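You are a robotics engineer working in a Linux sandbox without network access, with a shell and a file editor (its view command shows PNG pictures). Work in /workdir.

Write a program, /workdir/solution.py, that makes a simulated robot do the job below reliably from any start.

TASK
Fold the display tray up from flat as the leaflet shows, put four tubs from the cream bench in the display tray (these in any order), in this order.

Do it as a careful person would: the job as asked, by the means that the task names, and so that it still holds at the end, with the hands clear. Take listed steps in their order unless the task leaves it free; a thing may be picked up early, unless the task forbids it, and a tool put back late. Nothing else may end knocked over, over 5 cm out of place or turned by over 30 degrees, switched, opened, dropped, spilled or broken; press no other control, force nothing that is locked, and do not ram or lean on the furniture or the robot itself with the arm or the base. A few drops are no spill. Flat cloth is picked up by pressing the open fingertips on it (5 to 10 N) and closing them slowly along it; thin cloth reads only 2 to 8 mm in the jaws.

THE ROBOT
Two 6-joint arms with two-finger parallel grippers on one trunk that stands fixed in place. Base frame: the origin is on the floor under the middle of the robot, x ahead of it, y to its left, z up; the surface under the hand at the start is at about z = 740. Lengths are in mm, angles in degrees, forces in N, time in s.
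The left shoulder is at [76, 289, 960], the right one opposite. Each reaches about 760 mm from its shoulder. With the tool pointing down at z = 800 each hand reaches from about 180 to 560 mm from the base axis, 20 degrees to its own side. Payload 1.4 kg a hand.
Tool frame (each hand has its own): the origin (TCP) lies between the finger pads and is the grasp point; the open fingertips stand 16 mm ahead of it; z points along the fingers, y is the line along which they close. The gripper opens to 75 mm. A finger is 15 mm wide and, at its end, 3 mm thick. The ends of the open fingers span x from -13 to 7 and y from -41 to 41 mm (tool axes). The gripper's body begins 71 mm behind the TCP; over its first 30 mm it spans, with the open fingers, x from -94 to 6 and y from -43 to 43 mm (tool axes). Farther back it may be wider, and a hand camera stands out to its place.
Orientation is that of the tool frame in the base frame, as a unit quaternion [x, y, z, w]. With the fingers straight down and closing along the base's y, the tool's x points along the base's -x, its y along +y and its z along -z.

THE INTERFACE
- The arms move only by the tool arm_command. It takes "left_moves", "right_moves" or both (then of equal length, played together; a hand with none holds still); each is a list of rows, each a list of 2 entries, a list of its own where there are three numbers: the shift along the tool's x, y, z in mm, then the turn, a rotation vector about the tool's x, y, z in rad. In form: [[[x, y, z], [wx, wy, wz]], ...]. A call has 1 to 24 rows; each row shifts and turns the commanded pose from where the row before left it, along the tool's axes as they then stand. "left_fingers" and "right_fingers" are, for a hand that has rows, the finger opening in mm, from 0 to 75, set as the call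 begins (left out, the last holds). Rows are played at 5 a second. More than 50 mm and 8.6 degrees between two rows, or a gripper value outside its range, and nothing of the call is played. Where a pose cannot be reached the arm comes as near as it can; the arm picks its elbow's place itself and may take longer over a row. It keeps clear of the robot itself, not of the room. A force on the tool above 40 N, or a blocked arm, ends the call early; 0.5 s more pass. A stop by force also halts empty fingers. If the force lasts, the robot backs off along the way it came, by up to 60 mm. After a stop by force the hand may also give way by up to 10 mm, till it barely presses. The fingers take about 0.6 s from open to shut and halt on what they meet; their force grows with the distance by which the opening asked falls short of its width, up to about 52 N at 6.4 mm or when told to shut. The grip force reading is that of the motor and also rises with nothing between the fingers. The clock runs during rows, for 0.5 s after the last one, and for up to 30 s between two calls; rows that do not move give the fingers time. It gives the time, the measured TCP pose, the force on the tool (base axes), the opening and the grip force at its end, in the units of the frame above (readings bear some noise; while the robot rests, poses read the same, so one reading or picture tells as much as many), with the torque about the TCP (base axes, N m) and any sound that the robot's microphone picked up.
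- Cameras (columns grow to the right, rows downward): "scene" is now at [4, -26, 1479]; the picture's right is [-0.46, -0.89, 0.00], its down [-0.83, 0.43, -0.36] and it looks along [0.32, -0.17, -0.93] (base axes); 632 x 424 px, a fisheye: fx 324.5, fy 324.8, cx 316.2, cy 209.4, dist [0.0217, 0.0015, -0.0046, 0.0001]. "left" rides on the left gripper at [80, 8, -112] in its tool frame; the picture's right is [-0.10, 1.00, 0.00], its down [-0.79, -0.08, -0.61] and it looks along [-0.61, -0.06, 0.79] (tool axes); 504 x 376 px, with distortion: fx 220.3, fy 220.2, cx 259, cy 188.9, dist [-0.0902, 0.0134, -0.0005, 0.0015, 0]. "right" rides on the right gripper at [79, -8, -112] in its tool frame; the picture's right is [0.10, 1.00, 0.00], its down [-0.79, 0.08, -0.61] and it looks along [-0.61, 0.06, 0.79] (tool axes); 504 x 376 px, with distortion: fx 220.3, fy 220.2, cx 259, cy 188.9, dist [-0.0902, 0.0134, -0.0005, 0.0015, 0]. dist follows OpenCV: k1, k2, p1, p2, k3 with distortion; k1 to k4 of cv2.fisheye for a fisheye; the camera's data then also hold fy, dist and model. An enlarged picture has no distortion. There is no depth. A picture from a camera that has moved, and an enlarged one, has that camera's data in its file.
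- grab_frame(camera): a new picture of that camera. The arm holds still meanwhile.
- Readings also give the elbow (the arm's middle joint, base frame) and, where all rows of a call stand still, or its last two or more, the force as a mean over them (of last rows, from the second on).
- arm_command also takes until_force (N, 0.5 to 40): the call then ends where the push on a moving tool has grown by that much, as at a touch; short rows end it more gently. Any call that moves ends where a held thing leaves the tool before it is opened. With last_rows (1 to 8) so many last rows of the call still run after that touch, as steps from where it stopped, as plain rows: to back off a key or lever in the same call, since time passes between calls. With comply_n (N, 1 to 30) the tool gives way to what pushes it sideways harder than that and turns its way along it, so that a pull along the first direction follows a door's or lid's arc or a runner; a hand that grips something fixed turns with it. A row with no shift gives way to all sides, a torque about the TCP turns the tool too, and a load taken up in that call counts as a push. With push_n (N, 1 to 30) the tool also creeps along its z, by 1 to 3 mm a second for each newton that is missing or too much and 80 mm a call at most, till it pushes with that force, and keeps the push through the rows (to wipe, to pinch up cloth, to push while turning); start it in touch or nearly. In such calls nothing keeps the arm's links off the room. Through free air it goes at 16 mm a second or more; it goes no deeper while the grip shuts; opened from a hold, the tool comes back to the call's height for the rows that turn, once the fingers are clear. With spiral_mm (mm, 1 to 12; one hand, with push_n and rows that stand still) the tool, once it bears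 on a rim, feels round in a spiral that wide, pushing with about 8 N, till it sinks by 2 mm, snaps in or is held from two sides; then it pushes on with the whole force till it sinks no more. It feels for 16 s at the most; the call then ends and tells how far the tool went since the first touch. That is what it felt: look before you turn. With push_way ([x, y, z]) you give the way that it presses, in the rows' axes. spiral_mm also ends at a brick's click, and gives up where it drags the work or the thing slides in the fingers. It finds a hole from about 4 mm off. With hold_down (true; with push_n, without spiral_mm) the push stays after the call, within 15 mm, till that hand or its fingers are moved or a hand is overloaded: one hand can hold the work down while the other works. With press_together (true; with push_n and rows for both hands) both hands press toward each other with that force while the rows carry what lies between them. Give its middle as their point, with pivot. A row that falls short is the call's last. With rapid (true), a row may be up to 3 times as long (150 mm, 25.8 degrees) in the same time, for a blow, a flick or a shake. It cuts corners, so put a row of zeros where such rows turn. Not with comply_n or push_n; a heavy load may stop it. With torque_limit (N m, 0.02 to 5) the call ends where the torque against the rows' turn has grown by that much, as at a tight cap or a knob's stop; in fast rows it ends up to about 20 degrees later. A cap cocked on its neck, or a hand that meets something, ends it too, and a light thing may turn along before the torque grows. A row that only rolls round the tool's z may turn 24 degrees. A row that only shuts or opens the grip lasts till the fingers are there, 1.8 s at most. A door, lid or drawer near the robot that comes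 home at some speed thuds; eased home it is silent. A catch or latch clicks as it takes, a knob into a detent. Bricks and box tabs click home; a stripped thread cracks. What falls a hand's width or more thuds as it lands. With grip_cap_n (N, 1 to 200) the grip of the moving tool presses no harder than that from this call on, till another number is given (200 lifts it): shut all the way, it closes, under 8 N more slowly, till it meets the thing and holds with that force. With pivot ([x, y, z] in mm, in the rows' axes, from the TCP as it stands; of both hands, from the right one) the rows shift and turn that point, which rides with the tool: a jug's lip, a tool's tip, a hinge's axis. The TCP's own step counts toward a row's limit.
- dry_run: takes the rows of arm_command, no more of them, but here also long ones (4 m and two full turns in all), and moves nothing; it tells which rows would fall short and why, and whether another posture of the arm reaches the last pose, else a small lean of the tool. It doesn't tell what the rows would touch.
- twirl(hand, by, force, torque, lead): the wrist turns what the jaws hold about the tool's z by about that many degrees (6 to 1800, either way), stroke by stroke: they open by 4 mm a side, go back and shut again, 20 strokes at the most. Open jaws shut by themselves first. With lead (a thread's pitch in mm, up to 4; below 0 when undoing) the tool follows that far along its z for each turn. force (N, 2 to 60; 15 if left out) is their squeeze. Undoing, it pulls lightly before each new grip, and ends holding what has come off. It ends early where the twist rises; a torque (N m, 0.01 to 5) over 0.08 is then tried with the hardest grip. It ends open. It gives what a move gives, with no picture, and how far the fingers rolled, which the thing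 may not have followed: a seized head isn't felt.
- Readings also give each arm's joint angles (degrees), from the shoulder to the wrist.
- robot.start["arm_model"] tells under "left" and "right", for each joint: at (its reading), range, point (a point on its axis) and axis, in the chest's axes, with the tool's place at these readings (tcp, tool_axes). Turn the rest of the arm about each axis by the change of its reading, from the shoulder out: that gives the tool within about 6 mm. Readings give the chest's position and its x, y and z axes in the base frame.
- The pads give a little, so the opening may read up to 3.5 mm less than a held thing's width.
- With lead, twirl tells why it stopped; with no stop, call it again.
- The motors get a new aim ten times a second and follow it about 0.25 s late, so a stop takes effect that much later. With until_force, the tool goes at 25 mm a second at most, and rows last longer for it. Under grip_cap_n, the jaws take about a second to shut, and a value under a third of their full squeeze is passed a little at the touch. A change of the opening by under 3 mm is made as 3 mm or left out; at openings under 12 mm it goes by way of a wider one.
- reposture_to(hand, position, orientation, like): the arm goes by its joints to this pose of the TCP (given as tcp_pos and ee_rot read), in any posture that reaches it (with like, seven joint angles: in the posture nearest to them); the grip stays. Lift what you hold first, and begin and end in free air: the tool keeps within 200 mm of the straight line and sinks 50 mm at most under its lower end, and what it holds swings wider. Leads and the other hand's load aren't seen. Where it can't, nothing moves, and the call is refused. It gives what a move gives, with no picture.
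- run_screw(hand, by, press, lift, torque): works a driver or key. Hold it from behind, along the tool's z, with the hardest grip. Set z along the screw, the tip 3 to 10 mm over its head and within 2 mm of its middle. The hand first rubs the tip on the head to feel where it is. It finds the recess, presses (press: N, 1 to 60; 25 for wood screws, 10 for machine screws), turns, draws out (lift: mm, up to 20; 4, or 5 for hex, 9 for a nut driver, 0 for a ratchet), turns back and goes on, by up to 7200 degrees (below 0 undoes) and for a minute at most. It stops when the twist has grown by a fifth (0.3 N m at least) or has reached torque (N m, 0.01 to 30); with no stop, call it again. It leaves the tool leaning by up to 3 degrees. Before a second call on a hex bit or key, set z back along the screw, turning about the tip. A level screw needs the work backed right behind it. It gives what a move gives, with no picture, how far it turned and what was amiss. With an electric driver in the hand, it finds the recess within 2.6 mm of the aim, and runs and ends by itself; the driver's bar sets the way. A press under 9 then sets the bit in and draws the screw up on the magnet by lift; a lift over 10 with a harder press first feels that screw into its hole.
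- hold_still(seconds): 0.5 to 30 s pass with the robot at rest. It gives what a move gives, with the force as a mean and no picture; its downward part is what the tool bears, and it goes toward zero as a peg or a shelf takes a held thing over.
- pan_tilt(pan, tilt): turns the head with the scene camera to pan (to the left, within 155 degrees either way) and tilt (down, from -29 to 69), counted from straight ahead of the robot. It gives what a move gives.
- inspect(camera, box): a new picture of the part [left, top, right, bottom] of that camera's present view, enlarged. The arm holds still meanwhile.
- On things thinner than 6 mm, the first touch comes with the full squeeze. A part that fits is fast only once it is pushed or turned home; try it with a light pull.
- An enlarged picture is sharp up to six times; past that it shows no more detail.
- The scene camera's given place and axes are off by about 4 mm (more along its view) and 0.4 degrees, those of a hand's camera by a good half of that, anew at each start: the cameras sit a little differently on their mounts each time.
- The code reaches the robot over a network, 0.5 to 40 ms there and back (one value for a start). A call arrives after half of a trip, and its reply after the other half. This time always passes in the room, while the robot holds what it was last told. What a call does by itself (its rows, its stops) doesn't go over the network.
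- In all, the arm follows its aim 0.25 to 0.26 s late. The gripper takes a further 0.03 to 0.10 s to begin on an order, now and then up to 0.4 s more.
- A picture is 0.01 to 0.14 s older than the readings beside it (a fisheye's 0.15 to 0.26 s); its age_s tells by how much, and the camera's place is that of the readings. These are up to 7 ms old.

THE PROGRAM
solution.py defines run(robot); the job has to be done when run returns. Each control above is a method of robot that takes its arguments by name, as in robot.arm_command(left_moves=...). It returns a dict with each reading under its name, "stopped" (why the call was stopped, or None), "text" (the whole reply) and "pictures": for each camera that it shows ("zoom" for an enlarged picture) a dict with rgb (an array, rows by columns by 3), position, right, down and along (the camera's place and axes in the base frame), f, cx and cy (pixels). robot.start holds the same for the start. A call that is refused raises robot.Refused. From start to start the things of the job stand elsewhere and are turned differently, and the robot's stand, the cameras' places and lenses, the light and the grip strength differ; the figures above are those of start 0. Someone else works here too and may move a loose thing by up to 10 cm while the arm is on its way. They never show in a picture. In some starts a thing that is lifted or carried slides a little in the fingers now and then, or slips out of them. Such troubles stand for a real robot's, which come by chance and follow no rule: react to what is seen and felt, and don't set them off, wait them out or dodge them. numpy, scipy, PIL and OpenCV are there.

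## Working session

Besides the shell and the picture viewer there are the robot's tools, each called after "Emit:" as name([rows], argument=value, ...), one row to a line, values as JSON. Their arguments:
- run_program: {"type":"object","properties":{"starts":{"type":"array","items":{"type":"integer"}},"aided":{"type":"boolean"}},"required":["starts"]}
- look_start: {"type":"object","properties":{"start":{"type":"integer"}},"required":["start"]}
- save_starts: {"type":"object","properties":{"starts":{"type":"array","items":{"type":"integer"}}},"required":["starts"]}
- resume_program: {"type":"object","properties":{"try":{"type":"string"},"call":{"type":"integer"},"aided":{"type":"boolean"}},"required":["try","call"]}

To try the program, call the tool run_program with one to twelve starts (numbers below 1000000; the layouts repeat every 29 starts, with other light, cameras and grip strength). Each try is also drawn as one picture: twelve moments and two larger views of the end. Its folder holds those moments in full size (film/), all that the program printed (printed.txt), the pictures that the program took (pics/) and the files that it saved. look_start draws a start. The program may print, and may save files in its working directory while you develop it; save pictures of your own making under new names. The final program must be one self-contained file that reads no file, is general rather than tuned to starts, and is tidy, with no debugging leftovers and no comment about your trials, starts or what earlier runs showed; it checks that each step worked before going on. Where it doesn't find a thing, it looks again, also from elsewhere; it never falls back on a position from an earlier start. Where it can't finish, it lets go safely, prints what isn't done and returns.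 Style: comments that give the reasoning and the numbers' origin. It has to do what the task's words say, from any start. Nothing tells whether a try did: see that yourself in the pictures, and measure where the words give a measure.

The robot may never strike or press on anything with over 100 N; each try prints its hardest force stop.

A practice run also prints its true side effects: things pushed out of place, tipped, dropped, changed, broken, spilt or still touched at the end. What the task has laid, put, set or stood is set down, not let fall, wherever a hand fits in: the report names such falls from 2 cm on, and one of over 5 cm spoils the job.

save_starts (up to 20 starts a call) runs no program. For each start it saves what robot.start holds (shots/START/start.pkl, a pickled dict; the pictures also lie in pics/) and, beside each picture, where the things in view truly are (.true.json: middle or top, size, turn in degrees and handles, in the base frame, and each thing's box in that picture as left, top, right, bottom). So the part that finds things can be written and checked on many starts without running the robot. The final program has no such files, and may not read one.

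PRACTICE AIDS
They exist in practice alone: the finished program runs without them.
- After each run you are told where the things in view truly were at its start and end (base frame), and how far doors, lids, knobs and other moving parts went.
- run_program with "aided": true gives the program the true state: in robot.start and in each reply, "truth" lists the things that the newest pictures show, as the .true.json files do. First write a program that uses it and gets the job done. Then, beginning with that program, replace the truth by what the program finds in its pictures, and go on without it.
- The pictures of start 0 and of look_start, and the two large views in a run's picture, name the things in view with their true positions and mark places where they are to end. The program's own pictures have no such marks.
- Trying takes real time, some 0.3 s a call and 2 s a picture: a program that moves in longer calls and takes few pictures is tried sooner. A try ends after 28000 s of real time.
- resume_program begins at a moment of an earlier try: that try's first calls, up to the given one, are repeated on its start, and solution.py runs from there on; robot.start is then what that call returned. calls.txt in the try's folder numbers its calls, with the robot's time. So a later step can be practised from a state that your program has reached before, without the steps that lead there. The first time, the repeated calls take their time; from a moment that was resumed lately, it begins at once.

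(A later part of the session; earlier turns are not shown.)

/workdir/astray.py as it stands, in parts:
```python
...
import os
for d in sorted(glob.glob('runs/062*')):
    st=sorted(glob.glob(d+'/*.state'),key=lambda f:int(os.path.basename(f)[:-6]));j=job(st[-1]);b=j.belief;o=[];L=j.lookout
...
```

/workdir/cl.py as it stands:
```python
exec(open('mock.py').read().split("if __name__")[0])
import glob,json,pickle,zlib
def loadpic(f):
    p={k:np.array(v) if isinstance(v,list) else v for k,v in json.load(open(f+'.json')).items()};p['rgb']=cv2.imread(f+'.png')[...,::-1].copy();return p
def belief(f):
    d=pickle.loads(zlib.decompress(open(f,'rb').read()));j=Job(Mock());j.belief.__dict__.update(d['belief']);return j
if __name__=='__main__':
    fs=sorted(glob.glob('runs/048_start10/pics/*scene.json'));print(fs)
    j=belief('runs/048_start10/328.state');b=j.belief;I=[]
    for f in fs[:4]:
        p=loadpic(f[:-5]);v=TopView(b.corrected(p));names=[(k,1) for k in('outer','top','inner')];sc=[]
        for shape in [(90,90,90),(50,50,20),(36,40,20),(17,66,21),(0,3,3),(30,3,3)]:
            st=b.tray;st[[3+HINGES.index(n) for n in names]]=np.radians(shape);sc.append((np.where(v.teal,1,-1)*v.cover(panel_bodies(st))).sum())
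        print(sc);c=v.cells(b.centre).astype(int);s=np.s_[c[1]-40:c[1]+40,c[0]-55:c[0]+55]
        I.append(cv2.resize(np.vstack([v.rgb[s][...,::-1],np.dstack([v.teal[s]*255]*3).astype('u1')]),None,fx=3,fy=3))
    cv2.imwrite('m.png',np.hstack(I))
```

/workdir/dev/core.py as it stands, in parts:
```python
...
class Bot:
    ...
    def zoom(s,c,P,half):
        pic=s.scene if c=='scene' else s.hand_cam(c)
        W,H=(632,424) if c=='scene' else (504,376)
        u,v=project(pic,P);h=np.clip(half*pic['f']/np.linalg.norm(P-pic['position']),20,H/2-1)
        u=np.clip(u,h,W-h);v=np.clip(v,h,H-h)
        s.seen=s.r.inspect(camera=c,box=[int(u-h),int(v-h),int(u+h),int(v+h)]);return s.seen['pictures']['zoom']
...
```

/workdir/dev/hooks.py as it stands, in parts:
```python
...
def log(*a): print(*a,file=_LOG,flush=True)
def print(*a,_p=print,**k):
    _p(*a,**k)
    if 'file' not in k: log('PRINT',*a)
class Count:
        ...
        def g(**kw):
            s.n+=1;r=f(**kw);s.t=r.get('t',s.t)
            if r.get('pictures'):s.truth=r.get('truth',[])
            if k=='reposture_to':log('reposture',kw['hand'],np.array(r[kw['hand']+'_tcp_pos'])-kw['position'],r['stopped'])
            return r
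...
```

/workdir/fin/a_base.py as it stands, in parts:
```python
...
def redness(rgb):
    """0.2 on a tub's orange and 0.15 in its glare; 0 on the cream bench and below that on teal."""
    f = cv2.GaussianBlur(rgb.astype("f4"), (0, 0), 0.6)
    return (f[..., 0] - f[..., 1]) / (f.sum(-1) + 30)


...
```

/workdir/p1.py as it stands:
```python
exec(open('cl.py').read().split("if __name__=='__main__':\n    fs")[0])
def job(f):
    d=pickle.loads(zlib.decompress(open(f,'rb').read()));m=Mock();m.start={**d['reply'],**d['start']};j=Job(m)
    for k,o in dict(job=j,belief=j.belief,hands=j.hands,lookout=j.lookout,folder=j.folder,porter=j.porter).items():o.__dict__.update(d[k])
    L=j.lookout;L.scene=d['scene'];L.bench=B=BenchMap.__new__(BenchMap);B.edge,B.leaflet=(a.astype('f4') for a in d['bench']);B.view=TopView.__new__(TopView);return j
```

View /workdir/runs/069_start11018/film.png

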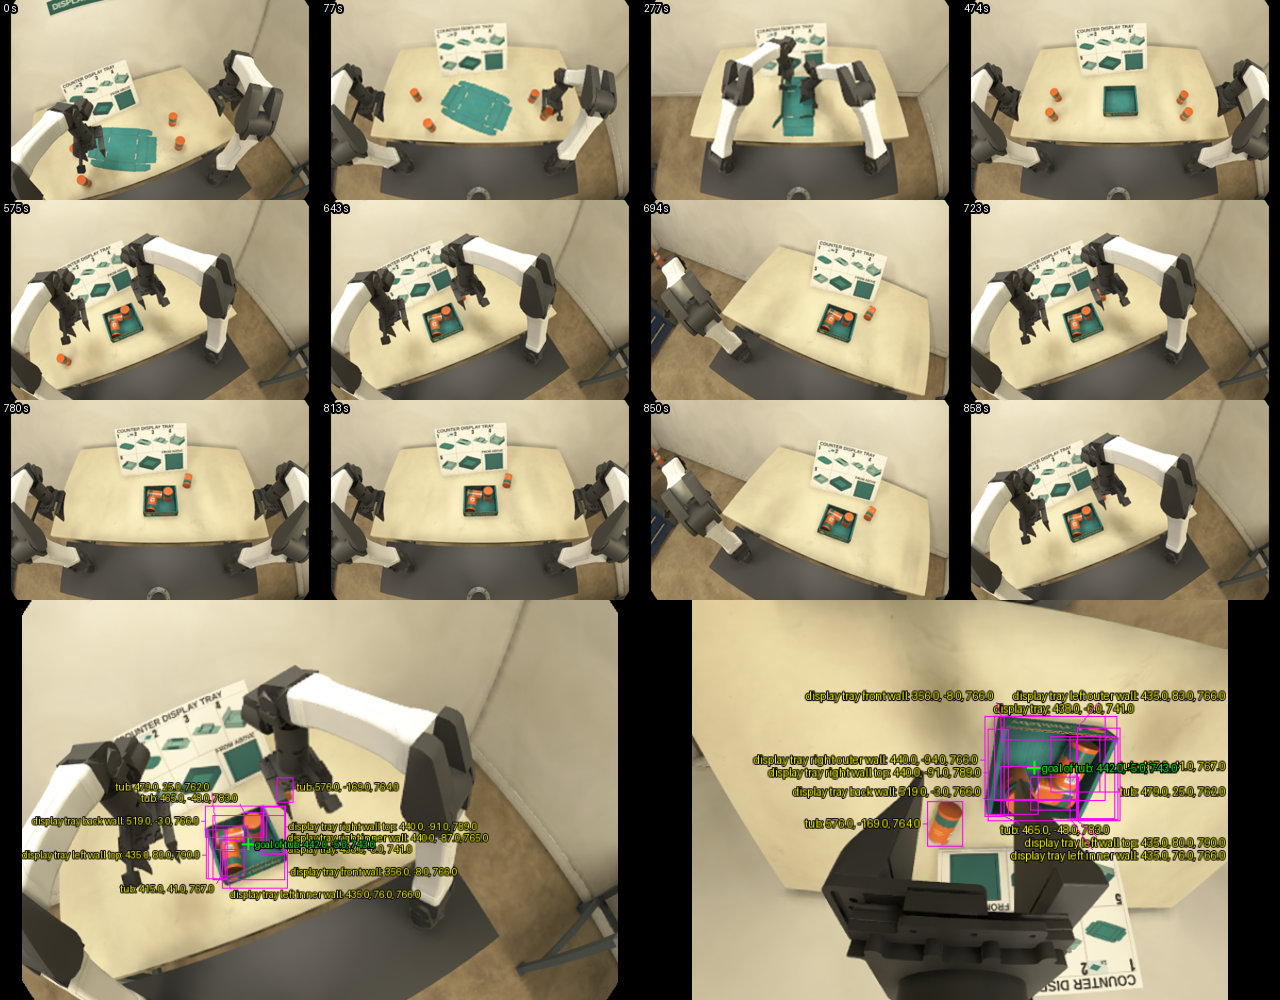

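```bash
cd /workdir; ls runs/069_start11018/pics | grep png | tail -14; cat l1.py; grep -B6 -A8 '!! pick' runs/069_start1016/log.txt | cut -c1-220
```

```text
628_scene.png
636_scene.png
637_zoom.png
638_zoom.png
642_scene.png
646_scene.png
649_right.png
652_right.png
656_scene.png
664_scene.png
665_zoom.png
666_zoom.png
670_scene.png
674_scene.png
exec(open('p1.py').read())
import os
for d in sorted(glob.glob('runs/05[1-7]_start*')):
    st=sorted(glob.glob(d+'/*.state'),key=lambda f:int(os.path.basename(f)[:-6]))
    if not st:continue
    try:j=job(st[-1])
    except Exception as e:continue
    if not(j.folder.clicked(1) and j.folder.clicked(-1)):continue
    b=j.belief;o=[]
    for f in sorted(glob.glob(d+'/pics/*zoom.json'))[-7::2]:
        pic=b.corrected(loadpic(f[:-5]));L=find_lids(pic,b.centre);o.append(len(L))
    print(d,o,*[(l-b.centre).round() for l in L])
  61    81 put_down    r [312.4  50.  117.6] L [0 0] e [ 1.6  3.7 -1.3] F [ 0  1 -1] w 59.7 0.1
   see scene True q 1.00 m 0 [504.4 -47.1] 77.2  | T (510,-41,741|78) 
   found [479.1 359.7] [ 378.5 -378.6] [ 482.7 -354.9] [366.2 214.4] filled 0 | T  (478,365,780) (494,-352,780) (390,-377,780) (367,217,780)
STEP 64 t 84 real 127 stand_aside [366.2 214.4] site [440.   0.]
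  65    86 approach    l [ 225.9 -193.7  118.7] L [0 0] e [ 1.4 -1.  -0.3] F [ 1 -5  0] w 74.8 0.2
   tubs left [366.2 214.4] -> [364. 214.] | T  (478,365,780) (494,-352,780) (390,-377,780) (367,217,780)
!! pick stopped in row 5 (left hand): the force on the tool passed its limit at 47 N (the readings are from after the stop); the commanded pose is now the measured one []
  68    90 pick        l [ 223.8 -204.    78.1] L [ 1 -2] e [0. 0. 0.] F [1 1 7] w 74.5 0.1
   SNAP 0 !!pick (510,-41,741|78) 
PRINT stand_aside was interrupted: stopped in row 5 (left hand): the force on the tool passed its limit at 47 N (the readings are from after the stop); the commanded pose is now the measured one
  70    91 back_off    l [ 225.  -204.2  119. ] L [ 1 -2] e [ 0.9 -0.9  0. ] F [-1  0 -2] w 74.8 0.0
reposture left [ 0.  -0.2  0.4] None
reposture right [0. 0. 0.] None
   see scene True q 1.00 m 0 [504.6 -46.8] 77.2  | T (510,-41,741|78) 
   found [479.  359.8] [ 378.6 -378.4] [ 482.8 -354.8] [361.9 153.6] filled 0 | T  (478,365,780) (494,-352,780) (364,156,780) (390,-377,780)
```

```bash
cd /workdir; cat > t1.py <<'E'
exec(open('p1.py').read())
import os
I=[];J=[]
for d in sorted(glob.glob('runs/069_start*')):
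    f=sorted(glob.glob(d+'/pics/*zoom.json'))[-1];pic=loadpic(f[:-5]);rgb=pic['rgb'];r=redness(rgb)
    a=cv2.resize(rgb,(256,256),interpolation=cv2.INTER_AREA)[...,::-1].copy();cv2.putText(a,d[14:],(4,16),0,.5,(255,255,255),1)
    b=cv2.applyColorMap(np.clip(cv2.resize(r,(256,256))/.3*255,0,255).astype('u1'),cv2.COLORMAP_JET);I.append(np.vstack([a,b]))
cv2.imwrite('t.png',np.vstack([np.hstack(I[:6]),np.hstack(I[6:])]))
E
python3 t1.py
```

```text
(no output)
```

View /workdir/t.png

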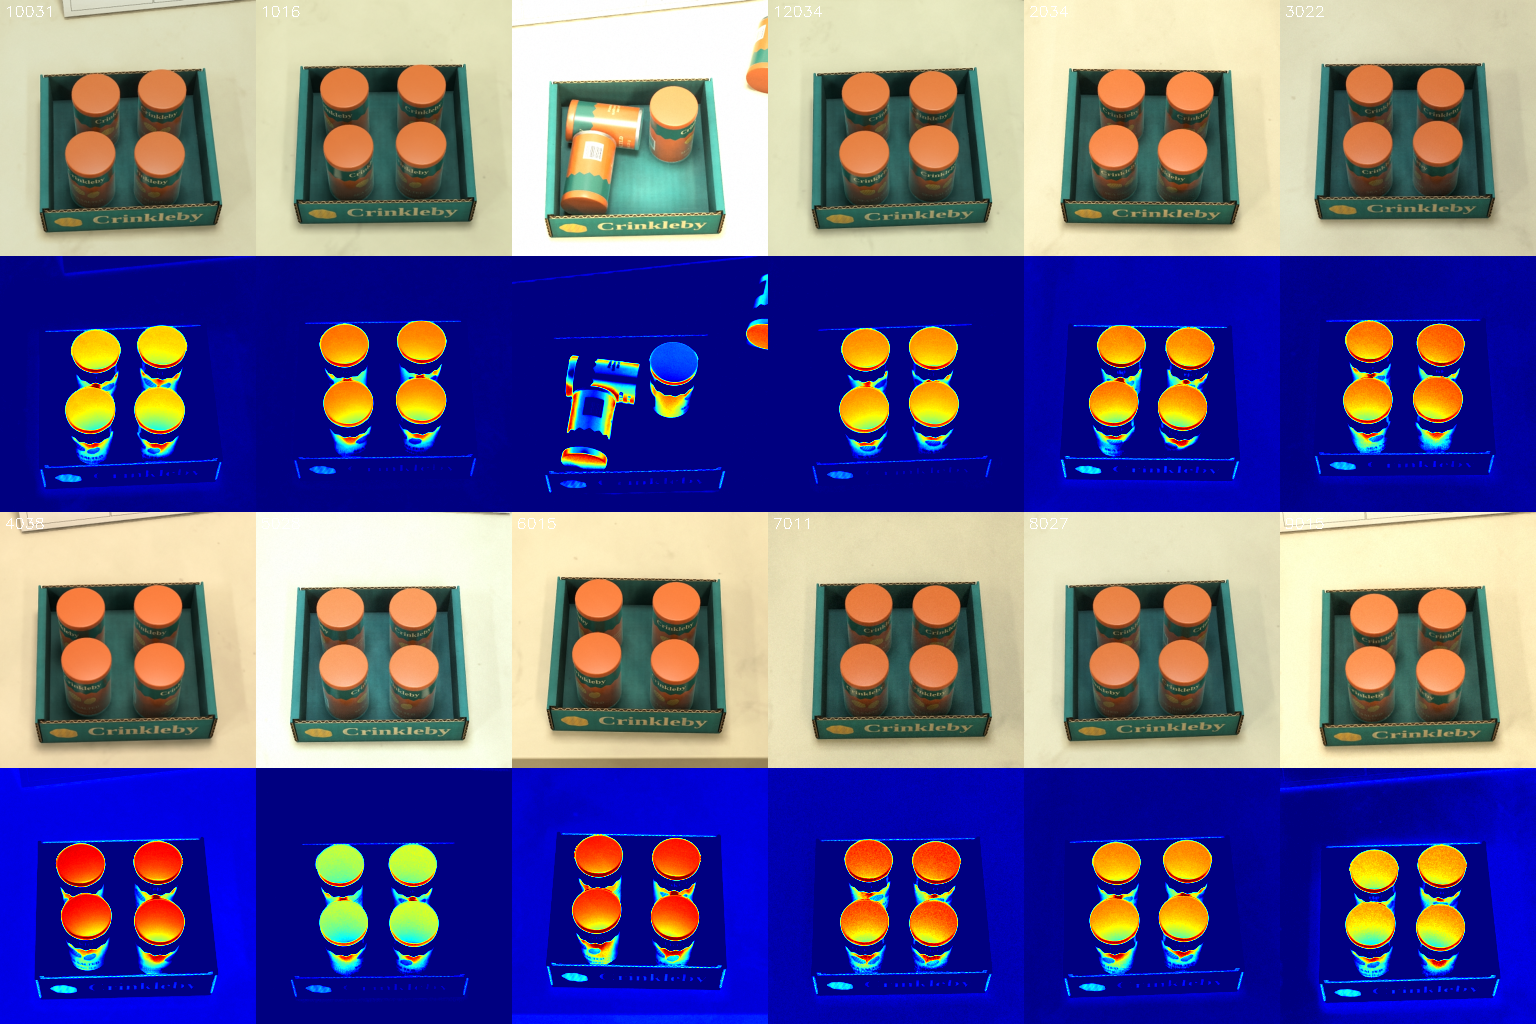

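```bash
cd /workdir; cat > t1.py <<'E'
exec(open('p1.py').read())
import os,re
I=[]
for d in sorted(glob.glob('runs/069_start*'))[1:9]:
    f=sorted(glob.glob(d+'/pics/*zoom.json'))[-2];pic=loadpic(f[:-5]);rgb=pic['rgb'];r=redness(rgb);g=rgb.astype('f4');q=(g[...,0]-g[...,2])/(g.sum(-1)+30)
    a=cv2.resize(rgb,(190,190),interpolation=cv2.INTER_AREA)[...,::-1].copy();cv2.putText(a,d[14:],(4,16),0,.5,(255,0,0),1)
    I.append(np.vstack([a]+[cv2.applyColorMap(np.clip(cv2.resize(x,(190,190))*255,0,255).astype('u1'),cv2.COLORMAP_JET) for x in(r/.3,q/.4)]))
cv2.imwrite('t.png',np.hstack(I));print(rgb.shape)
for d in sorted(glob.glob('runs/057*')+glob.glob('runs/062*')+glob.glob('runs/069*')):
    o=[];L=[l for l in open(d+'/log.txt') if re.match(r' *\d+ +\d+ (pick|put_down)',l)]
    z=lambda l:float(re.search(r'([-\d.]+) *\] L',l).group(1));F=lambda l:int(re.search(r'(-?\d+)\] w',l).group(1));w=lambda l:float(l.split(' w ')[1].split()[0])
    for i in range(1,len(L)-2):
        if 'pick' in L[i] and 'put_down' in L[i+1]:o.append('%+.0f/%d/%.0f'%(z(L[i+2])-z(L[i]),F(L[i+2]),w(L[i+2])-w(L[i])))
    print(d[5:],*o)
E
python3 t1.py
```

```text
(632, 632, 3)
057_start0 -1/8/0 +0/10/0 +2/8/0 +0/6/0 +1/6/0 +2/9/0
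057_start11 -1/8/0 +1/11/0 +1/13/0 +2/12/0 +3/15/0 -1/2/0 +2/8/0
057_start12 -3/10/0 -1/9/-1
057_start17 -0/11/0 -0/11/0 -2/12/-0 -2/1/0 -2/11/0
057_start2 -0/10/0 -1/6/-0 -2/5/0 +1/8/0 +1/11/0 +1/2/0 +2/10/0
057_start23 -2/6/0 -1/10/-1 -0/9/0 -4/4/0
057_start24 +0/12/-0 -2/10/0 -0/8/0 +1/2/0 +5/10/0 +1/1/0 +1/8/0
057_start5 -1/8/0 -1/10/0 -0/11/-0 -2/9/0 +0/6/0 -2/5/0 +4/11/0 +4/10/0
057_start6 -2/9/-0 +0/11/-1 +1/12/-0
057_start7 +1/9/0 -1/8/0 -1/10/0
057_start8 +1/12/0 +0/17/-1 +0/11/0
057_start9 -4/1/0 -2/10/-0 -2/6/0 -2/4/0 +4/9/0 +2/10/0 +1/7/0 +2/6/-0
062_start10 -1/10/-1 -0/9/0 +0/12/-0 +2/10/0 -1/5/-0 -1/6/0 +0/5/0
062_start13 -5/1/0 +1/12/-1 +1/8/0 +0/5/0 +3/13/-1 +1/9/0
062_start14 -1/12/0 +0/6/0 -4/4/0 -4/11/-1 +1/11/0 +2/11/0 +0/5/0 +2/2/0
062_start15 +2/16/-1 +3/19/-1 +2/11/0 -0/5/0 +0/5/0 +3/6/0
062_start16 -1/8/0 +0/13/-0 -1/8/0 -1/11/0 -0/2/0 +3/10/0 +1/3/0 +3/10/0
062_start17 -0/10/0 +0/12/0 -2/12/-0 -2/2/-0 -2/13/0 -0/7/0 +1/8/0 -1/9/0 +0/6/0
062_start18 -0/10/-0 -0/9/-0 -1/8/0 +1/11/0 +1/8/-0 +2/8/0 -1/6/0 -1/9/0
062_start19 -1/5/-0 -1/4/0 -0/8/0 -3/7/0 +1/8/0 -0/11/0 +1/2/0 -1/6/-0
062_start20 +1/13/-1 +4/9/-0 +1/8/0 +1/5/0 -1/8/0
062_start21 -2/6/0 -0/9/0 -0/12/0 +4/12/0 -1/4/0 +2/7/-0 -0/5/0
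062_start3 -1/6/0 -4/4/0 -0/6/0 +2/11/0 +2/13/0 -1/2/0 +2/10/0
062_start8 +1/12/0 +1/19/-1 +1/9/0 -2/1/0 -2/2/0 +2/10/0 +0/6/-1 -1/3/0 -1/6/-0 +0/10/-1
069_start10031 +0/8/-0 -1/7/0 +2/10/0 +3/10/0 +2/9/0 +1/6/0 +0/8/0
069_start1016 -0/8/0 -0/8/0 +0/10/-0 +2/12/0 -1/5/0 +0/6/-0 +2/10/0
069_start11018 -1/9/0 +0/11/0 -1/8/-1 +0/12/0 +2/9/0 +3/12/0 +13/23/0 +18/27/0 -1/5/0 -1/5/0 -0/4/0 -1/8/0 -1/4/-0 -0/7/0
069_start12034 -0/10/0 -0/8/0 +0/10/0 +3/10/0 +5/15/0 +0/9/0 +2/12/0
069_start2034 -2/13/0 -1/6/0 -3/6/0 -0/11/0 -0/7/0 +0/12/0 +1/6/0 +2/6/0
069_start3022 -0/9/-1 -2/11/-0 +1/11/-0 -0/10/0 +4/14/-0 +1/12/0 +0/9/0
069_start4038 +1/13/-0 -1/4/0 -2/10/0 +3/12/0 +1/8/-0 -1/2/0 +3/12/0
069_start5028 -1/9/0 +4/23/-1 +2/12/0 +4/11/0 -1/2/-0 +6/14/0 +6/15/0
069_start6015 -4/3/0 -1/5/-1 +0/10/0 +1/6/0 +1/6/-0 +0/7/0
069_start7011 +0/8/-0 -1/11/-1 -2/10/0 +0/11/0 +1/11/0 +1/6/-1 +1/4/0
069_start8027 -0/12/-1 +0/10/0 -2/7/0 -3/10/0 +2/6/-0 +5/15/-0 +2/1/0 +2/1/0
069_start9015 -1/11/-1 -1/7/0 -0/6/0 +2/4/0 +1/8/-0 +1/6/-0 +0/9/-0
```

View /workdir/t.png

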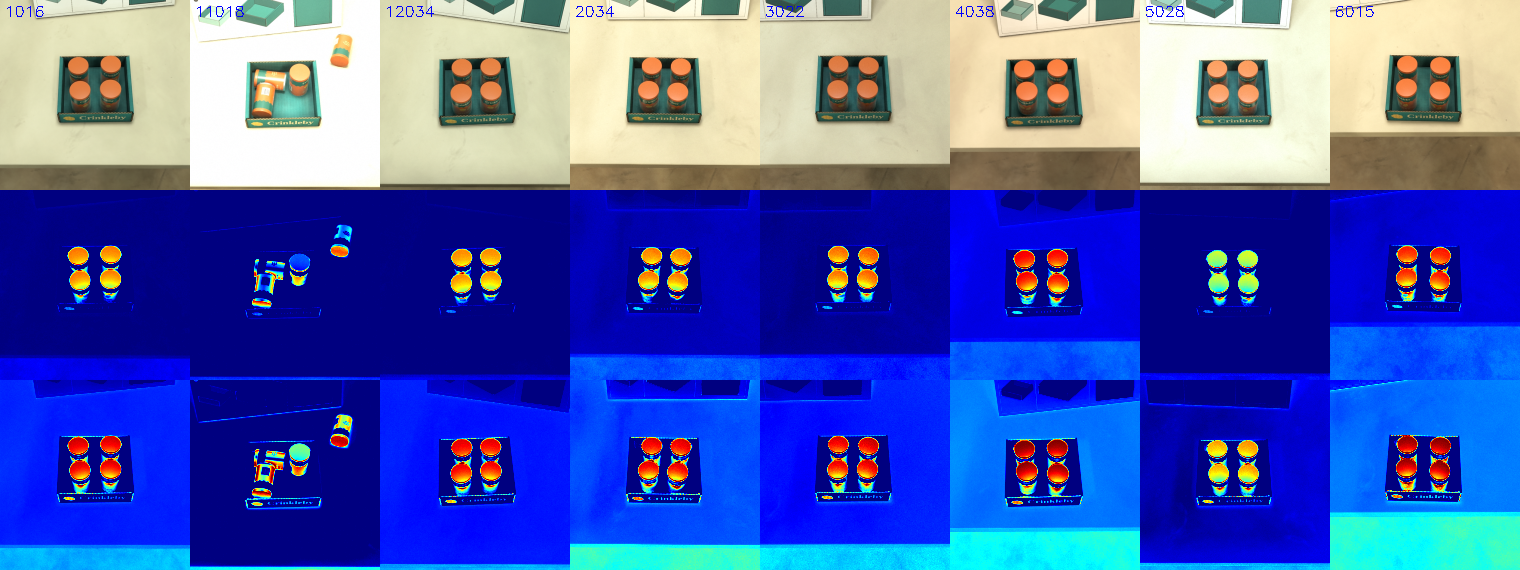

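Emit:
save_starts(starts=[11018,20001,20002,20003,20004,20005,20006,20007,20008,20009,20010,20011,20012,20013,20014,20015,20016,20017,20018,20019])

```text
shots/11018: start.pkl, pics/000_scene.true.json, pics/000_right.true.json, pics/000_left.true.json
shots/20001: start.pkl, pics/000_scene.true.json, pics/000_right.true.json, pics/000_left.true.json
shots/20002: start.pkl, pics/000_scene.true.json, pics/000_right.true.json, pics/000_left.true.json
shots/20003: start.pkl, pics/000_scene.true.json, pics/000_right.true.json, pics/000_left.true.json
shots/20004: start.pkl, pics/000_scene.true.json, pics/000_right.true.json, pics/000_left.true.json
shots/20005: start.pkl, pics/000_scene.true.json, pics/000_right.true.json, pics/000_left.true.json
shots/20006: start.pkl, pics/000_scene.true.json, pics/000_right.true.json, pics/000_left.true.json
shots/20007: start.pkl, pics/000_scene.true.json, pics/000_right.true.json, pics/000_left.true.json
shots/20008: start.pkl, pics/000_scene.true.json, pics/000_right.true.json, pics/000_left.true.json
shots/20009: start.pkl, pics/000_scene.true.json, pics/000_right.true.json, pics/000_left.true.json
shots/20010: start.pkl, pics/000_scene.true.json, pics/000_right.true.json, pics/000_left.true.json
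shots/20011: start.pkl, pics/000_scene.true.json, pics/000_right.true.json, pics/000_left.true.json
shots/20012: start.pkl, pics/000_scene.true.json, pics/000_right.true.json, pics/000_left.true.json
shots/20013: start.pkl, pics/000_scene.true.json, pics/000_right.true.json, pics/000_left.true.json
shots/20014: start.pkl, pics/000_scene.true.json, pics/000_right.true.json, pics/000_left.true.json
shots/20015: start.pkl, pics/000_scene.true.json, pics/000_right.true.json, pics/000_left.true.json
shots/20016: start.pkl, pics/000_scene.true.json, pics/000_right.true.json, pics/000_left.true.json
shots/20017: start.pkl, pics/000_scene.true.json, pics/000_right.true.json, pics/000_left.true.json
shots/20018: start.pkl, pics/000_scene.true.json, pics/000_right.true.json, pics/000_left.true.json
shots/20019: start.pkl, pics/000_scene.true.json, pics/000_right.true.json, pics/000_left.true.json
```

```bash
cd /workdir; ls; wc -l fin/*; cat mk.py; cat dev/hooks.py
```

```text
astray.py
cal.py
cal2.py
cal24.pkl
cal27.pkl
calfit.pkl
cl.py
cl2.py
dev
drift.py
dryD.pkl
ed.py
ends.sh
fin
fin_062
geo.py
h1.py
l1.py
last.sh
lock.py
m.png
m2.png
mk.py
mk.sh
mock.py
p1.py
pics
r1.py
r2.py
r3.py
runs
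shots
sites.py
sm.py
solution.py
start0
summ.py
t.png
t.py
t1.py
tips.py
  771 fin/a_base.py
  181 fin/b_motion.py
  836 fin/c_job.py
 1788 total
# python3 mk.py [final] [trace=a,b] [stop=step] [from=RUN:CALL] [exp=NAME]
import sys,base64
o=dict(a.split('=') if '=' in a else (a,1) for a in sys.argv[1:])
s=''.join(open(f'fin/{f}.py').read() for f in('a_base','b_motion','c_job'))
if 'final' not in o:
    blob=None
    if 'from' in o:blob=[base64.b64encode(open('runs/%s/%s.state'%tuple(x.split(':')),'rb').read()) for x in o['from'].split(',')]
    s+='\nTRACE=%r\nSTOP=%r\nBLOB=%r\nSTEPS=%d\n'%(o.get('trace','').split(','),o.get('stop'),blob,int(o.get('steps',99)))+open('dev/hooks.py').read()
    if 'exp' in o:s+=open(f'dev/{o["exp"]}.py').read()
compile(s,'s','exec');open('solution.py','w').write(s)


# ======== development hooks
import sys as _sys,pickle as _pk,time as _time,base64 as _b64,zlib as _zl
np.set_printoptions(precision=1,suppress=True,linewidth=200)
_LOG=open('log.txt','w')
def log(*a): print(*a,file=_LOG,flush=True)
def print(*a,_p=print,**k):
    _p(*a,**k)
    if 'file' not in k: log('PRINT',*a)
class Count:
    def __init__(s,r,n=0):s.r=r;s.start=r.start;s.n=n;s.Refused=r.Refused;s.truth=[];s.t=0
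    def __getattr__(s,k):
        f=getattr(s.r,k)
        def g(**kw):
            s.n+=1;r=f(**kw);s.t=r.get('t',s.t)
            if r.get('pictures'):s.truth=r.get('truth',[])
            if k=='reposture_to':log('reposture',kw['hand'],np.array(r[kw['hand']+'_tcp_pos'])-kw['position'],r['stopped'])
            return r
        return g
def _caller():
    f=_sys._getframe(2)
    while f.f_code.co_name in('play','move','swing','grip','_play','from_hand','insist','shut'):f=f.f_back
    return f.f_code.co_name
def _truth(tubs=False):
    T=JOB.hands.robot.truth;t=[t for t in T if t['name']=='display tray']
    s=' '.join('%s=%.0f'%(''.join(w[0] for w in t['name'][13:].split()),t['now']) for t in sorted(T,key=lambda t:t['name']) if abs(t.get('now',0))>1.6)
    if t:s='(%.0f,%.0f,%.0f|%.0f%s) '%(*t[0]['centre'],wrap(t[0]['yaw'],180),' tilt %s'%t[0]['tilt'] if t[0]['tilt'] else '')+s
    if tubs:s+=' tubs '+' '.join('(%.0f,%.0f,%.0f%s)'%(*t['centre'],' T%s'%t['tilt'] if t['tilt'] else '') for t in T if t['name']=='tub')
    return s
_IMS=[]
def _snap(tag,cam='scene',P=None,half=130):
    L=JOB.lookout;b=JOB.belief
    if P is None:P=on_bench(b.centre,30)
    pic=L.close_up(P,half) if cam=='scene' else L.picture(cam)
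    im=cv2.resize(pic['rgb'],(300,300),interpolation=cv2.INTER_AREA)[...,::-1].copy();cv2.putText(im,tag,(4,16),0,.5,(0,0,255),2);_IMS.append(im)
    k=(len(_IMS)-1)//20;I=_IMS[20*k:];I=I+[I[0]*0]*(-len(I)%5)
    cv2.imwrite('mont%d.png'%k,np.vstack([np.hstack(I[i:i+5]) for i in range(0,len(I),5)]))
    log('   SNAP',len(_IMS)-1,tag,_truth())
QUIET={'park','calibrate','tray_from','tubs_from','angle_of'}
_count=Counter()
def _play(self,paths,*a,_old=Hands.play,**kw):
    name=_caller();_count[name]+=1
    try:_old(self,paths,*a,**kw)
    except Interrupted as e:
        log('!!',name,e,[l for l in self.reply['text'].split('\n') if 'reach' in l or 'left the' in l]);_line(self,paths,name);_snap('!!'+name);raise
    if name not in QUIET:_line(self,paths,name)
    if name in TRACE:
        h=list(paths)[0];S=Side.facing(self.belief,h);_snap(name,P=S.point(60,0,30),half=110)
def _line(self,paths,name):
    for h in paths:
        S=Side.facing(self.belief,h);A=S.axes;p,R=self.reading(h);z=A.T@self.pose(h)[1][:,2]
        heard=[l for l in self.reply['text'].split('\n') if l.startswith('heard')]
        log('%4d %5.0f %-11s'%(self.robot.n,self.robot.t,name),h[0],S.place_of(self.pose(h)),'L',np.degrees(np.arcsin([-z[0],z[1]])).round().astype(int),'e',A.T@(p-self.meant[h][0]),'F',(A.T@self.reply[h+'_ft_force']).round().astype(int),'w',self.opening(h),self.reply[h+'_grip_force'],*heard)
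Hands.play=_play
def _see(self,pic,hand=None,*a,_old=Belief.see_tray,**k):
    self.quality=(0,0);r=_old(self,pic,hand,*a,**k)
    log('   see',hand or 'scene',bool(r),'q %.2f m %.0f'%self.quality,self.centre,'%.1f'%wrap(self.yaw,180),np.degrees(self.tray[3:]).round().astype(int) if self.tray[3:].max()>.01 else '','| T',_truth());return r
Belief.see_tray=_see
def _tips(self,*a,_old=Belief.see_fingertips):
    r=_old(self,*a)
    if not r:log('   no tips',a[1])
    return r
Belief.see_fingertips=_tips
def _angle(self,name,*a,_old=Lookout.angle_of):
    r=_old(self,name,*a);log('   angle',name,r and round(r),'| T',_truth());return r
Lookout.angle_of=_angle
def _tubs(self,hand,around,_old=Lookout.tubs_from):
    r=_old(self,hand,around);log('   tubs',hand,around,'->',*r,'| T',_truth(True).split('tubs')[1]);return r
Lookout.tubs_from=_tubs
def _locate(self,complete,_old=Lookout.locate_tubs):
    _old(self,complete);log('   found',*self.tubs,'filled',len(self.filled),'| T',_truth(True).split('tubs')[1])
Lookout.locate_tubs=_locate
def _astray(self,pic,_old=Lookout.tray_astray):
    r=_old(self,pic);log('   astray',self.astray,r);return r
Lookout.tray_astray=_astray
def _parts(j):return dict(job=j,belief=j.belief,hands=j.hands,lookout=j.lookout,folder=j.folder,porter=j.porter)
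def _save(j,name):
    skip=('robot','belief','hands','lookout','folder','porter','arms','bench','scene','reply')
    d={k:{a:v for a,v in o.__dict__.items() if a not in skip} for k,o in _parts(j).items()}
    d['reply']={k:v for k,v in j.hands.reply.items() if k not in('pictures','truth')};d['start']=j.hands.robot.model
    d['scene']={**j.lookout.scene,'rgb':np.zeros(j.lookout.scene['rgb'].shape,'u1')};B=j.lookout.bench;d['bench']=(B.edge.round().astype('i2'),B.leaflet.round().astype('i2'));d['n']=j.hands.robot.n
    open('%d.state'%d['n'],'wb').write(_zl.compress(_pk.dumps(d)))
def _next(self,_old=Job.next_step):
    _save(self,'');r=_old(self)
    log('STEP',self.hands.robot.n,'t %.0f'%self.hands.robot.t,'real %.0f'%(_time.time()-_T0),r[0] and r[0].__name__,*r[1:],'site',self.site)
    if r[0] and r[0].__name__==STOP or sum(self.tries.values())>=STEPS:raise SystemExit
    return r
Job.next_step=_next
def _init(self,robot,_old=Job.__init__):
    global JOB;JOB=self
    if not BLOB:robot.model={k:robot.start[k] for k in('arm_model','chest position')};return _old(self,robot)
    d=min((_pk.loads(_zl.decompress(_b64.b64decode(b))) for b in BLOB),key=lambda d:abs(d['reply']['t']-robot.start.get('t',0))+norm(np.subtract(d['reply']['left_joint angles'],robot.start.get('left_joint angles',0))));robot.model=d['start'];robot.start={**d['reply'],**d['start']};robot.n=d['n'];_old(self,robot)
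    for k,o in _parts(self).items():o.__dict__.update(d[k])
    L=self.lookout;L.scene=d['scene'];L.bench=B=BenchMap.__new__(BenchMap);B.edge,B.leaflet=(a.astype('f4') for a in d['bench']);B.view=TopView.__new__(TopView)
    self.tries.clear();self.folder.ends_begun=set(self.folder.ends_begun)
Job.__init__=_init
_run=run
def run(robot):
    global _T0;_T0=_time.time();robot=Count(robot)
    try:
        if 'experiment' in globals():experiment(Job(robot))
        else:_run(robot)
    except SystemExit:pass
    log('END t %.0f real %.0f'%(robot.t,_time.time()-_T0))
```

```bash
cd /workdir; sed -n 1,330p fin/a_base.py
```

```text
"""Fold the display tray up from its flat blank, then stand the four tubs in it.

A crease in this card springs back by 70 degrees or so, so every panel that has to stay up
on its own is first folded far past upright. One hand always pins the base while the other
folds, and both work best on the sides of the tray that face left and right. Hence the plan:

  1. find the blank, and calibrate the arms and cameras against its outline;
  2. stand the tubs aside, out of the way of the blank and the hands;
  3. slide the blank round until its long walls face left and right;
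  4. fold up each long wall and fold in its two ears;
  5. swivel the tray by a quarter turn;
  6. raise each end wall, roll it over the ears and press its tabs into their slots;
  7. stand the tubs in the tray, two by two.

After every step the robot looks at the bench and picks the next step from what it sees, so a
step that missed, or a thing that was moved, is simply dealt with again.
Lengths are in mm, forces in N, and angles in degrees unless they are joint or hinge states.
"""
from collections import Counter, namedtuple
from contextlib import suppress

import cv2
import numpy as np
from scipy.ndimage import map_coordinates, maximum_filter1d
from scipy.spatial.transform import Rotation

BENCH = 740.0
HANDS = ("right", "left")
SIDE = {"left": 1, "right": -1}
OTHER = {"left": "right", "right": "left"}
UP = np.array([0.0, 0.0, 1.0])
DOWN = np.diag([-1.0, 1.0, -1.0])  # fingers down, closing along y, camera toward the robot
TIP = 16.0                         # the fingertips stand this far ahead of the TCP


class Interrupted(Exception):
    """A step cannot go on as planned; the robot backs off and looks again."""


class Slipped(Interrupted):
    """What was between the fingers has left them."""


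class Unfinished(Exception):
    """The job cannot be finished."""


# ---------------------------------------------------------------- geometry

def rot(vector):
    return cv2.Rodrigues(np.array(vector, float))[0]


def rotvec(R):
    return Rotation.from_matrix(R).as_rotvec()


def rot_x(degrees):
    return rot([np.radians(degrees), 0, 0])


def rot_y(degrees):
    return rot([0, np.radians(degrees), 0])


def rot_z(degrees):
    return rot([0, 0, np.radians(degrees)])


def norm(v):
    return np.linalg.norm(v, axis=-1)


def unit(v):
    return np.asarray(v, float) / max(norm(v), 1e-9)


def heading(v):
    return np.degrees(np.arctan2(v[1], v[0]))


def wrap(angle, period):
    return (angle + period / 2) % period - period / 2


def degrees_between(A, B):
    return np.degrees(norm(rotvec(A.T @ B)))


def on_bench(xy, height=0.0):
    """The point or points at this height over the bench."""
    xy = np.asarray(xy, float)
    return np.concatenate([xy, np.full(xy.shape[:-1] + (1,), BENCH + height)], -1)


def grid(centre, half, step):
    a = np.arange(-half, half + 1e-6, step)
    return np.stack(np.meshgrid(a, a), -1).reshape(-1, 2) + centre


def distance_to_segment(points, a, b):
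    share = np.clip((points - a) @ (b - a) / max(norm(b - a) ** 2, 1e-9), 0, 1)
    return norm(points - a - np.multiply.outer(share, b - a))


def carried_to(offset):
    """Maps a small motion (shift, turn) of one point of a body to that of a point nearby."""
    T = np.eye(6)
    T[:3, 3:] = -np.cross(offset, np.eye(3)).T
    return T


class Arm:
    """Kinematics of one arm: a turret, three parallel pitch joints and a two-axis wrist."""

    JOINTS = [0, 1, 3, 4, 5, 6]  # the third joint of the model is fixed
    BODY = 205.0                 # a wrist nearer than this to its turret meets the trunk

    def __init__(self, model, chest):
        self.q0 = np.radians(np.array(model["at"])[self.JOINTS])
        self.limits = np.radians(np.array(model["range"])[self.JOINTS])
        self.limits[2, 0] += np.radians(20)  # a straighter elbow has no reach in reserve
        self.points = np.array(model["point"], float)[self.JOINTS] + chest
        self.axes = np.array([unit(a) for a in np.array(model["axis"])[self.JOINTS]])
        self.p0 = np.array(model["tcp"], float) + chest
        U, _, V = np.linalg.svd(np.array(model["tool_axes"], float).T)
        self.R0 = U @ V
        self.turret = self.points[0, :2]
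        # The last two axes meet in the wrist point, which moves in the plane of the pitch joints.
        along = np.linalg.lstsq(np.c_[self.axes[4], -self.axes[5]],
                                self.points[5] - self.points[4], rcond=None)[0][0]
        wrist = self.points[4] + along * self.axes[4]
        self.wrist = self.R0.T @ (wrist - self.p0)
        radial = np.cross(self.axes[1], UP)
        self.azimuth = np.arctan2(radial[1], radial[0])
        plane = [complex((p[:2] - self.turret) @ radial[:2], p[2])
                 for p in (*self.points[1:4], wrist)]
        self.shoulder, self.links = plane[0], np.diff(plane)
        self.pointing = complex(self.R0[:, 2] @ radial, self.R0[2, 2])

    def chain(self, q):
        """The tool's pose, and a point on and the direction of each joint's axis."""
        R, t, points, axes = np.eye(3), np.zeros(3), [], []
        for axis, point, turn in zip(self.axes, self.points, q - self.q0):
            points.append(R @ point + t)
            axes.append(R @ axis)
            R = R @ rot(axis * turn)
            t = points[-1] - R @ point
        return R @ self.p0 + t, R @ self.R0, np.array(points), np.array(axes)

    def pose(self, q):
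        return self.chain(q)[:2]

    def jacobian(self, q):
        p, _, points, axes = self.chain(q)
        return np.vstack([np.cross(axes, p - points).T, axes.T])

    def gravity(self, q):
        """Torque (N m) on each joint from rough link masses; only its pattern matters."""
        p, R, points, axes = self.chain(q)
        masses = [(1, 1.4, points[1:3].mean(0)), (2, 1.0, points[2:4].mean(0)),
                  (3, 0.45, points[3:5].mean(0)), (4, 0.4, p + R @ [-44, 0, -160]),
                  (5, 0.7, p + R @ [-35, 0, -95])]
        torque = np.zeros(6)
        for link, mass, centre in masses:
            moments = np.cross(centre - points, -9.81e-3 * mass * UP)
            torque[:link + 1] += (moments * axes).sum(1)[:link + 1]
        return torque

    def solve(self, p, R):
        """Elbow-up joint angles for a pose, or None beyond the reach."""
        wrist = p + R @ self.wrist
        out = wrist[:2] - self.turret
        azimuth = np.arctan2(out[1], out[0])
        turn = complex(R[:2, 2] @ unit(out), R[2, 2]) / self.pointing
        turn /= max(abs(turn), 1e-9)
        span = complex(norm(out), wrist[2]) - self.links[2] * turn - self.shoulder
        a, b, c = abs(self.links[0]), abs(self.links[1]), abs(span)
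        if not abs(a - b) + 20 < c < a + b:
            return None
        upper = a * np.exp(1j * (np.angle(span) + np.arccos((a * a + c * c - b * b) / (2 * a * c))))
        pitch = -np.angle([upper / self.links[0], (span - upper) / self.links[1], turn])
        rest = (rot(UP * (azimuth - self.azimuth)) @ rot(self.axes[1] * pitch[2])).T @ R

        def about(axis, v, w):
            return np.arctan2(axis @ np.cross(v, w), v @ w - (axis @ v) * (axis @ w))

        fifth = about(self.axes[4], self.R0[:, 2], rest[:, 2])
        sixth = about(self.axes[5], self.R0[:, 0], rot(-self.axes[4] * fifth) @ rest[:, 0])
        q = self.q0 + [(azimuth - self.azimuth) * np.sign(self.axes[0, 2]),
                       *np.diff(pitch, prepend=0), fifth, sixth]
        middle = self.limits.mean(1)
        return middle + wrap(q - middle, 2 * np.pi)

    def slack(self, p, R):
        """Degrees left to the nearest joint limit; 3 mm to the trunk count as one degree."""
        q = self.solve(p, R)
        if q is None:
            return -99.0
        joints = np.degrees(np.minimum(q - self.limits[:, 0], self.limits[:, 1] - q)).min()
        return min(joints, (norm((p + R @ self.wrist)[:2] - self.turret) - self.BODY) / 3)


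# ---------------------------------------------------------------- pictures

# Axes (right, down, along) and place of each hand's camera in its tool frame.
MOUNT = {h: np.c_[unit([-0.1 * g, 0.995, 0]), unit([-0.786, -0.08 * g, -0.613]),
                  unit([-0.61, -0.063 * g, 0.79])] for h, g in SIDE.items()}
MOUNT_PLACE = {h: np.array([79.5, 8.0 * g, -112.0]) for h, g in SIDE.items()}


def project(pic, points):
    """Base-frame points to pixels, for pinhole, radially distorted and fisheye cameras."""
    d = np.asarray(points, float) - pic["position"]
    z = np.maximum(d @ pic["along"], 1e-3)
    x, y = d @ pic["right"] / z, d @ pic["down"] / z
    r2 = x * x + y * y
    if pic.get("model") == "fisheye":
        r = np.sqrt(r2) + 1e-12
        t = np.arctan(r)
        scale = t * np.polyval([*pic["dist"][::-1], 1], t * t) / r
        x, y = x * scale, y * scale
    elif pic.get("model") == "radial":
        k1, k2, p1, p2, k3 = pic["dist"]
        scale = 1 + r2 * (k1 + r2 * (k2 + r2 * k3))
        x, y = (x * scale + 2 * p1 * x * y + p2 * (r2 + 2 * x * x),
                y * scale + p1 * (r2 + 2 * y * y) + 2 * p2 * x * y)
    return np.stack([x * pic["f"] + pic["cx"], y * pic.get("fy", pic["f"]) + pic["cy"]], -1)


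def in_view(pic, points):
    """Within 60 degrees of the camera's axis, where its lens model holds."""
    d = points - pic["position"]
    return d @ pic["along"] > 0.5 * norm(d)


def sample(image, pixels, outside=0.0, order=1):
    return map_coordinates(image, [pixels[..., 1], pixels[..., 0]], order=order, cval=outside)


def displaced(pic, error):
    """The picture with its camera shifted and turned by this error."""
    R = rot(error[3:])
    return {**pic, "position": pic["position"] + error[:3],
            **{axis: R @ pic[axis] for axis in ("right", "down", "along")}}


def tealness(rgb):
    """Above 0.1 on the card's faces; near or below 0 on its cut edges, the bench and the arms."""
    f = cv2.GaussianBlur(rgb.astype("f4"), (0, 0), 0.7)
    return ((f[..., 1] + f[..., 2]) / 2 - f[..., 0]) / (f.sum(-1) + 30)


def redness(rgb):
    """0.2 on a tub's orange and 0.15 in its glare; 0 on the cream bench and below that on teal."""
    f = cv2.GaussianBlur(rgb.astype("f4"), (0, 0), 0.6)
    return (f[..., 0] - f[..., 1]) / (f.sum(-1) + 30)


def orangeness(rgb):
    """1 on a tub's orange, 0 on the bench, the brown floor and the tan edges of the card."""
    return np.clip((redness(rgb) - 0.09) / 0.08, 0, 1)


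class TopView:
    """The scene picture laid on the bench's plane, x down the rows and y along them."""

    CELL = 4.0
    CORNER = np.array([40.0, -640.0])
    SHAPE = (225, 320)  # 900 by 1280 mm: all that the hands can reach

    def __init__(self, pic):
        self.eye = pic["position"]
        self.places = np.moveaxis(np.indices(self.SHAPE), 0, -1) * self.CELL + self.CORNER
        pixels = project(pic, on_bench(self.places)).astype("f4")
        self.rgb = cv2.remap(pic["rgb"], pixels[..., 0], pixels[..., 1], cv2.INTER_LINEAR)
        # Closing the gaps of up to 24 mm takes in cut edges, slots and deep shade.
        teal = (tealness(self.rgb) > 0.09).astype("u1")
        self.teal = cv2.morphologyEx(teal, cv2.MORPH_CLOSE, disc(3)) > 0

    def cells(self, xy):
        return (np.asarray(xy) - self.CORNER)[..., ::-1] / self.CELL

    def cover(self, bodies):
        """The cells that these convex bodies hide from the camera."""
        mask = np.zeros(self.SHAPE, "u1")
        for points in bodies:
            d = points - self.eye
            shadow = self.eye[:2] + d[:, :2] * (BENCH - self.eye[2]) / d[:, 2:]
            fill_hull(mask, self.cells(shadow))
        return mask


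def fill_hull(mask, pixels):
    cv2.fillConvexPoly(mask, cv2.convexHull(np.round(pixels * 8).astype("i4")), 1, shift=3)


def disc(radius):
    return cv2.getStructuringElement(cv2.MORPH_ELLIPSE, (2 * radius + 1,) * 2)


class BenchMap:
    """How far each place is from the bench's edge, and from the leaflet that stands on it."""

    def __init__(self, view, blank):
        self.view = view
        rgb = cv2.GaussianBlur(view.rgb.astype("f4"), (0, 0), 1)
        things = cv2.dilate(blank | (orangeness(view.rgb) > 0.3), disc(4)) > 0
        # Most of a ring round the blank is bench. Shade and the lens darken it by up to a
        # quarter but keep its hue; the floor is darker still and the walls differ in hue.
        ring = (cv2.dilate(blank, disc(20)) > 0) & ~things
        ratio = rgb / np.median(rgb[ring], axis=0)
        level = ratio.mean(-1)
        alike = (level > 0.74) & (np.ptp(ratio, axis=-1) < 0.13 * level)
        alike = cv2.morphologyEx(alike.astype("u1"), cv2.MORPH_OPEN, disc(3))
        labels = cv2.connectedComponents(alike | things)[1]
        own = labels == np.bincount(labels[blank > 0]).argmax()
        # The bench is convex, which cuts off a part of the blank that overhangs its edge.
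        hull = np.zeros_like(alike)
        fill_hull(hull, np.argwhere(own & (alike > 0))[:, ::-1])
        bench = hull & cv2.morphologyEx(own.astype("u1"), cv2.MORPH_CLOSE, disc(6))
        # The leaflet stands beyond the blank. It shows by its teal drawings, some of them pale,
        # which lie within 60 mm of each other and have a margin of 30 mm round them.
        drawings = (tealness(view.rgb) > 0.03) & (cv2.dilate(blank, disc(6)) == 0)
        drawings &= view.places[..., 0] > view.places[blank > 0, 0].mean()
        drawings = cv2.morphologyEx(drawings.astype("u1"), cv2.MORPH_OPEN, disc(2))
        groups = cv2.connectedComponents(cv2.dilate(drawings, disc(8)))[1] * drawings
        leaflet = np.zeros_like(alike)
        if groups[view.teal].any():
            boldest = 1 + np.bincount(groups[view.teal])[1:].argmax()
```

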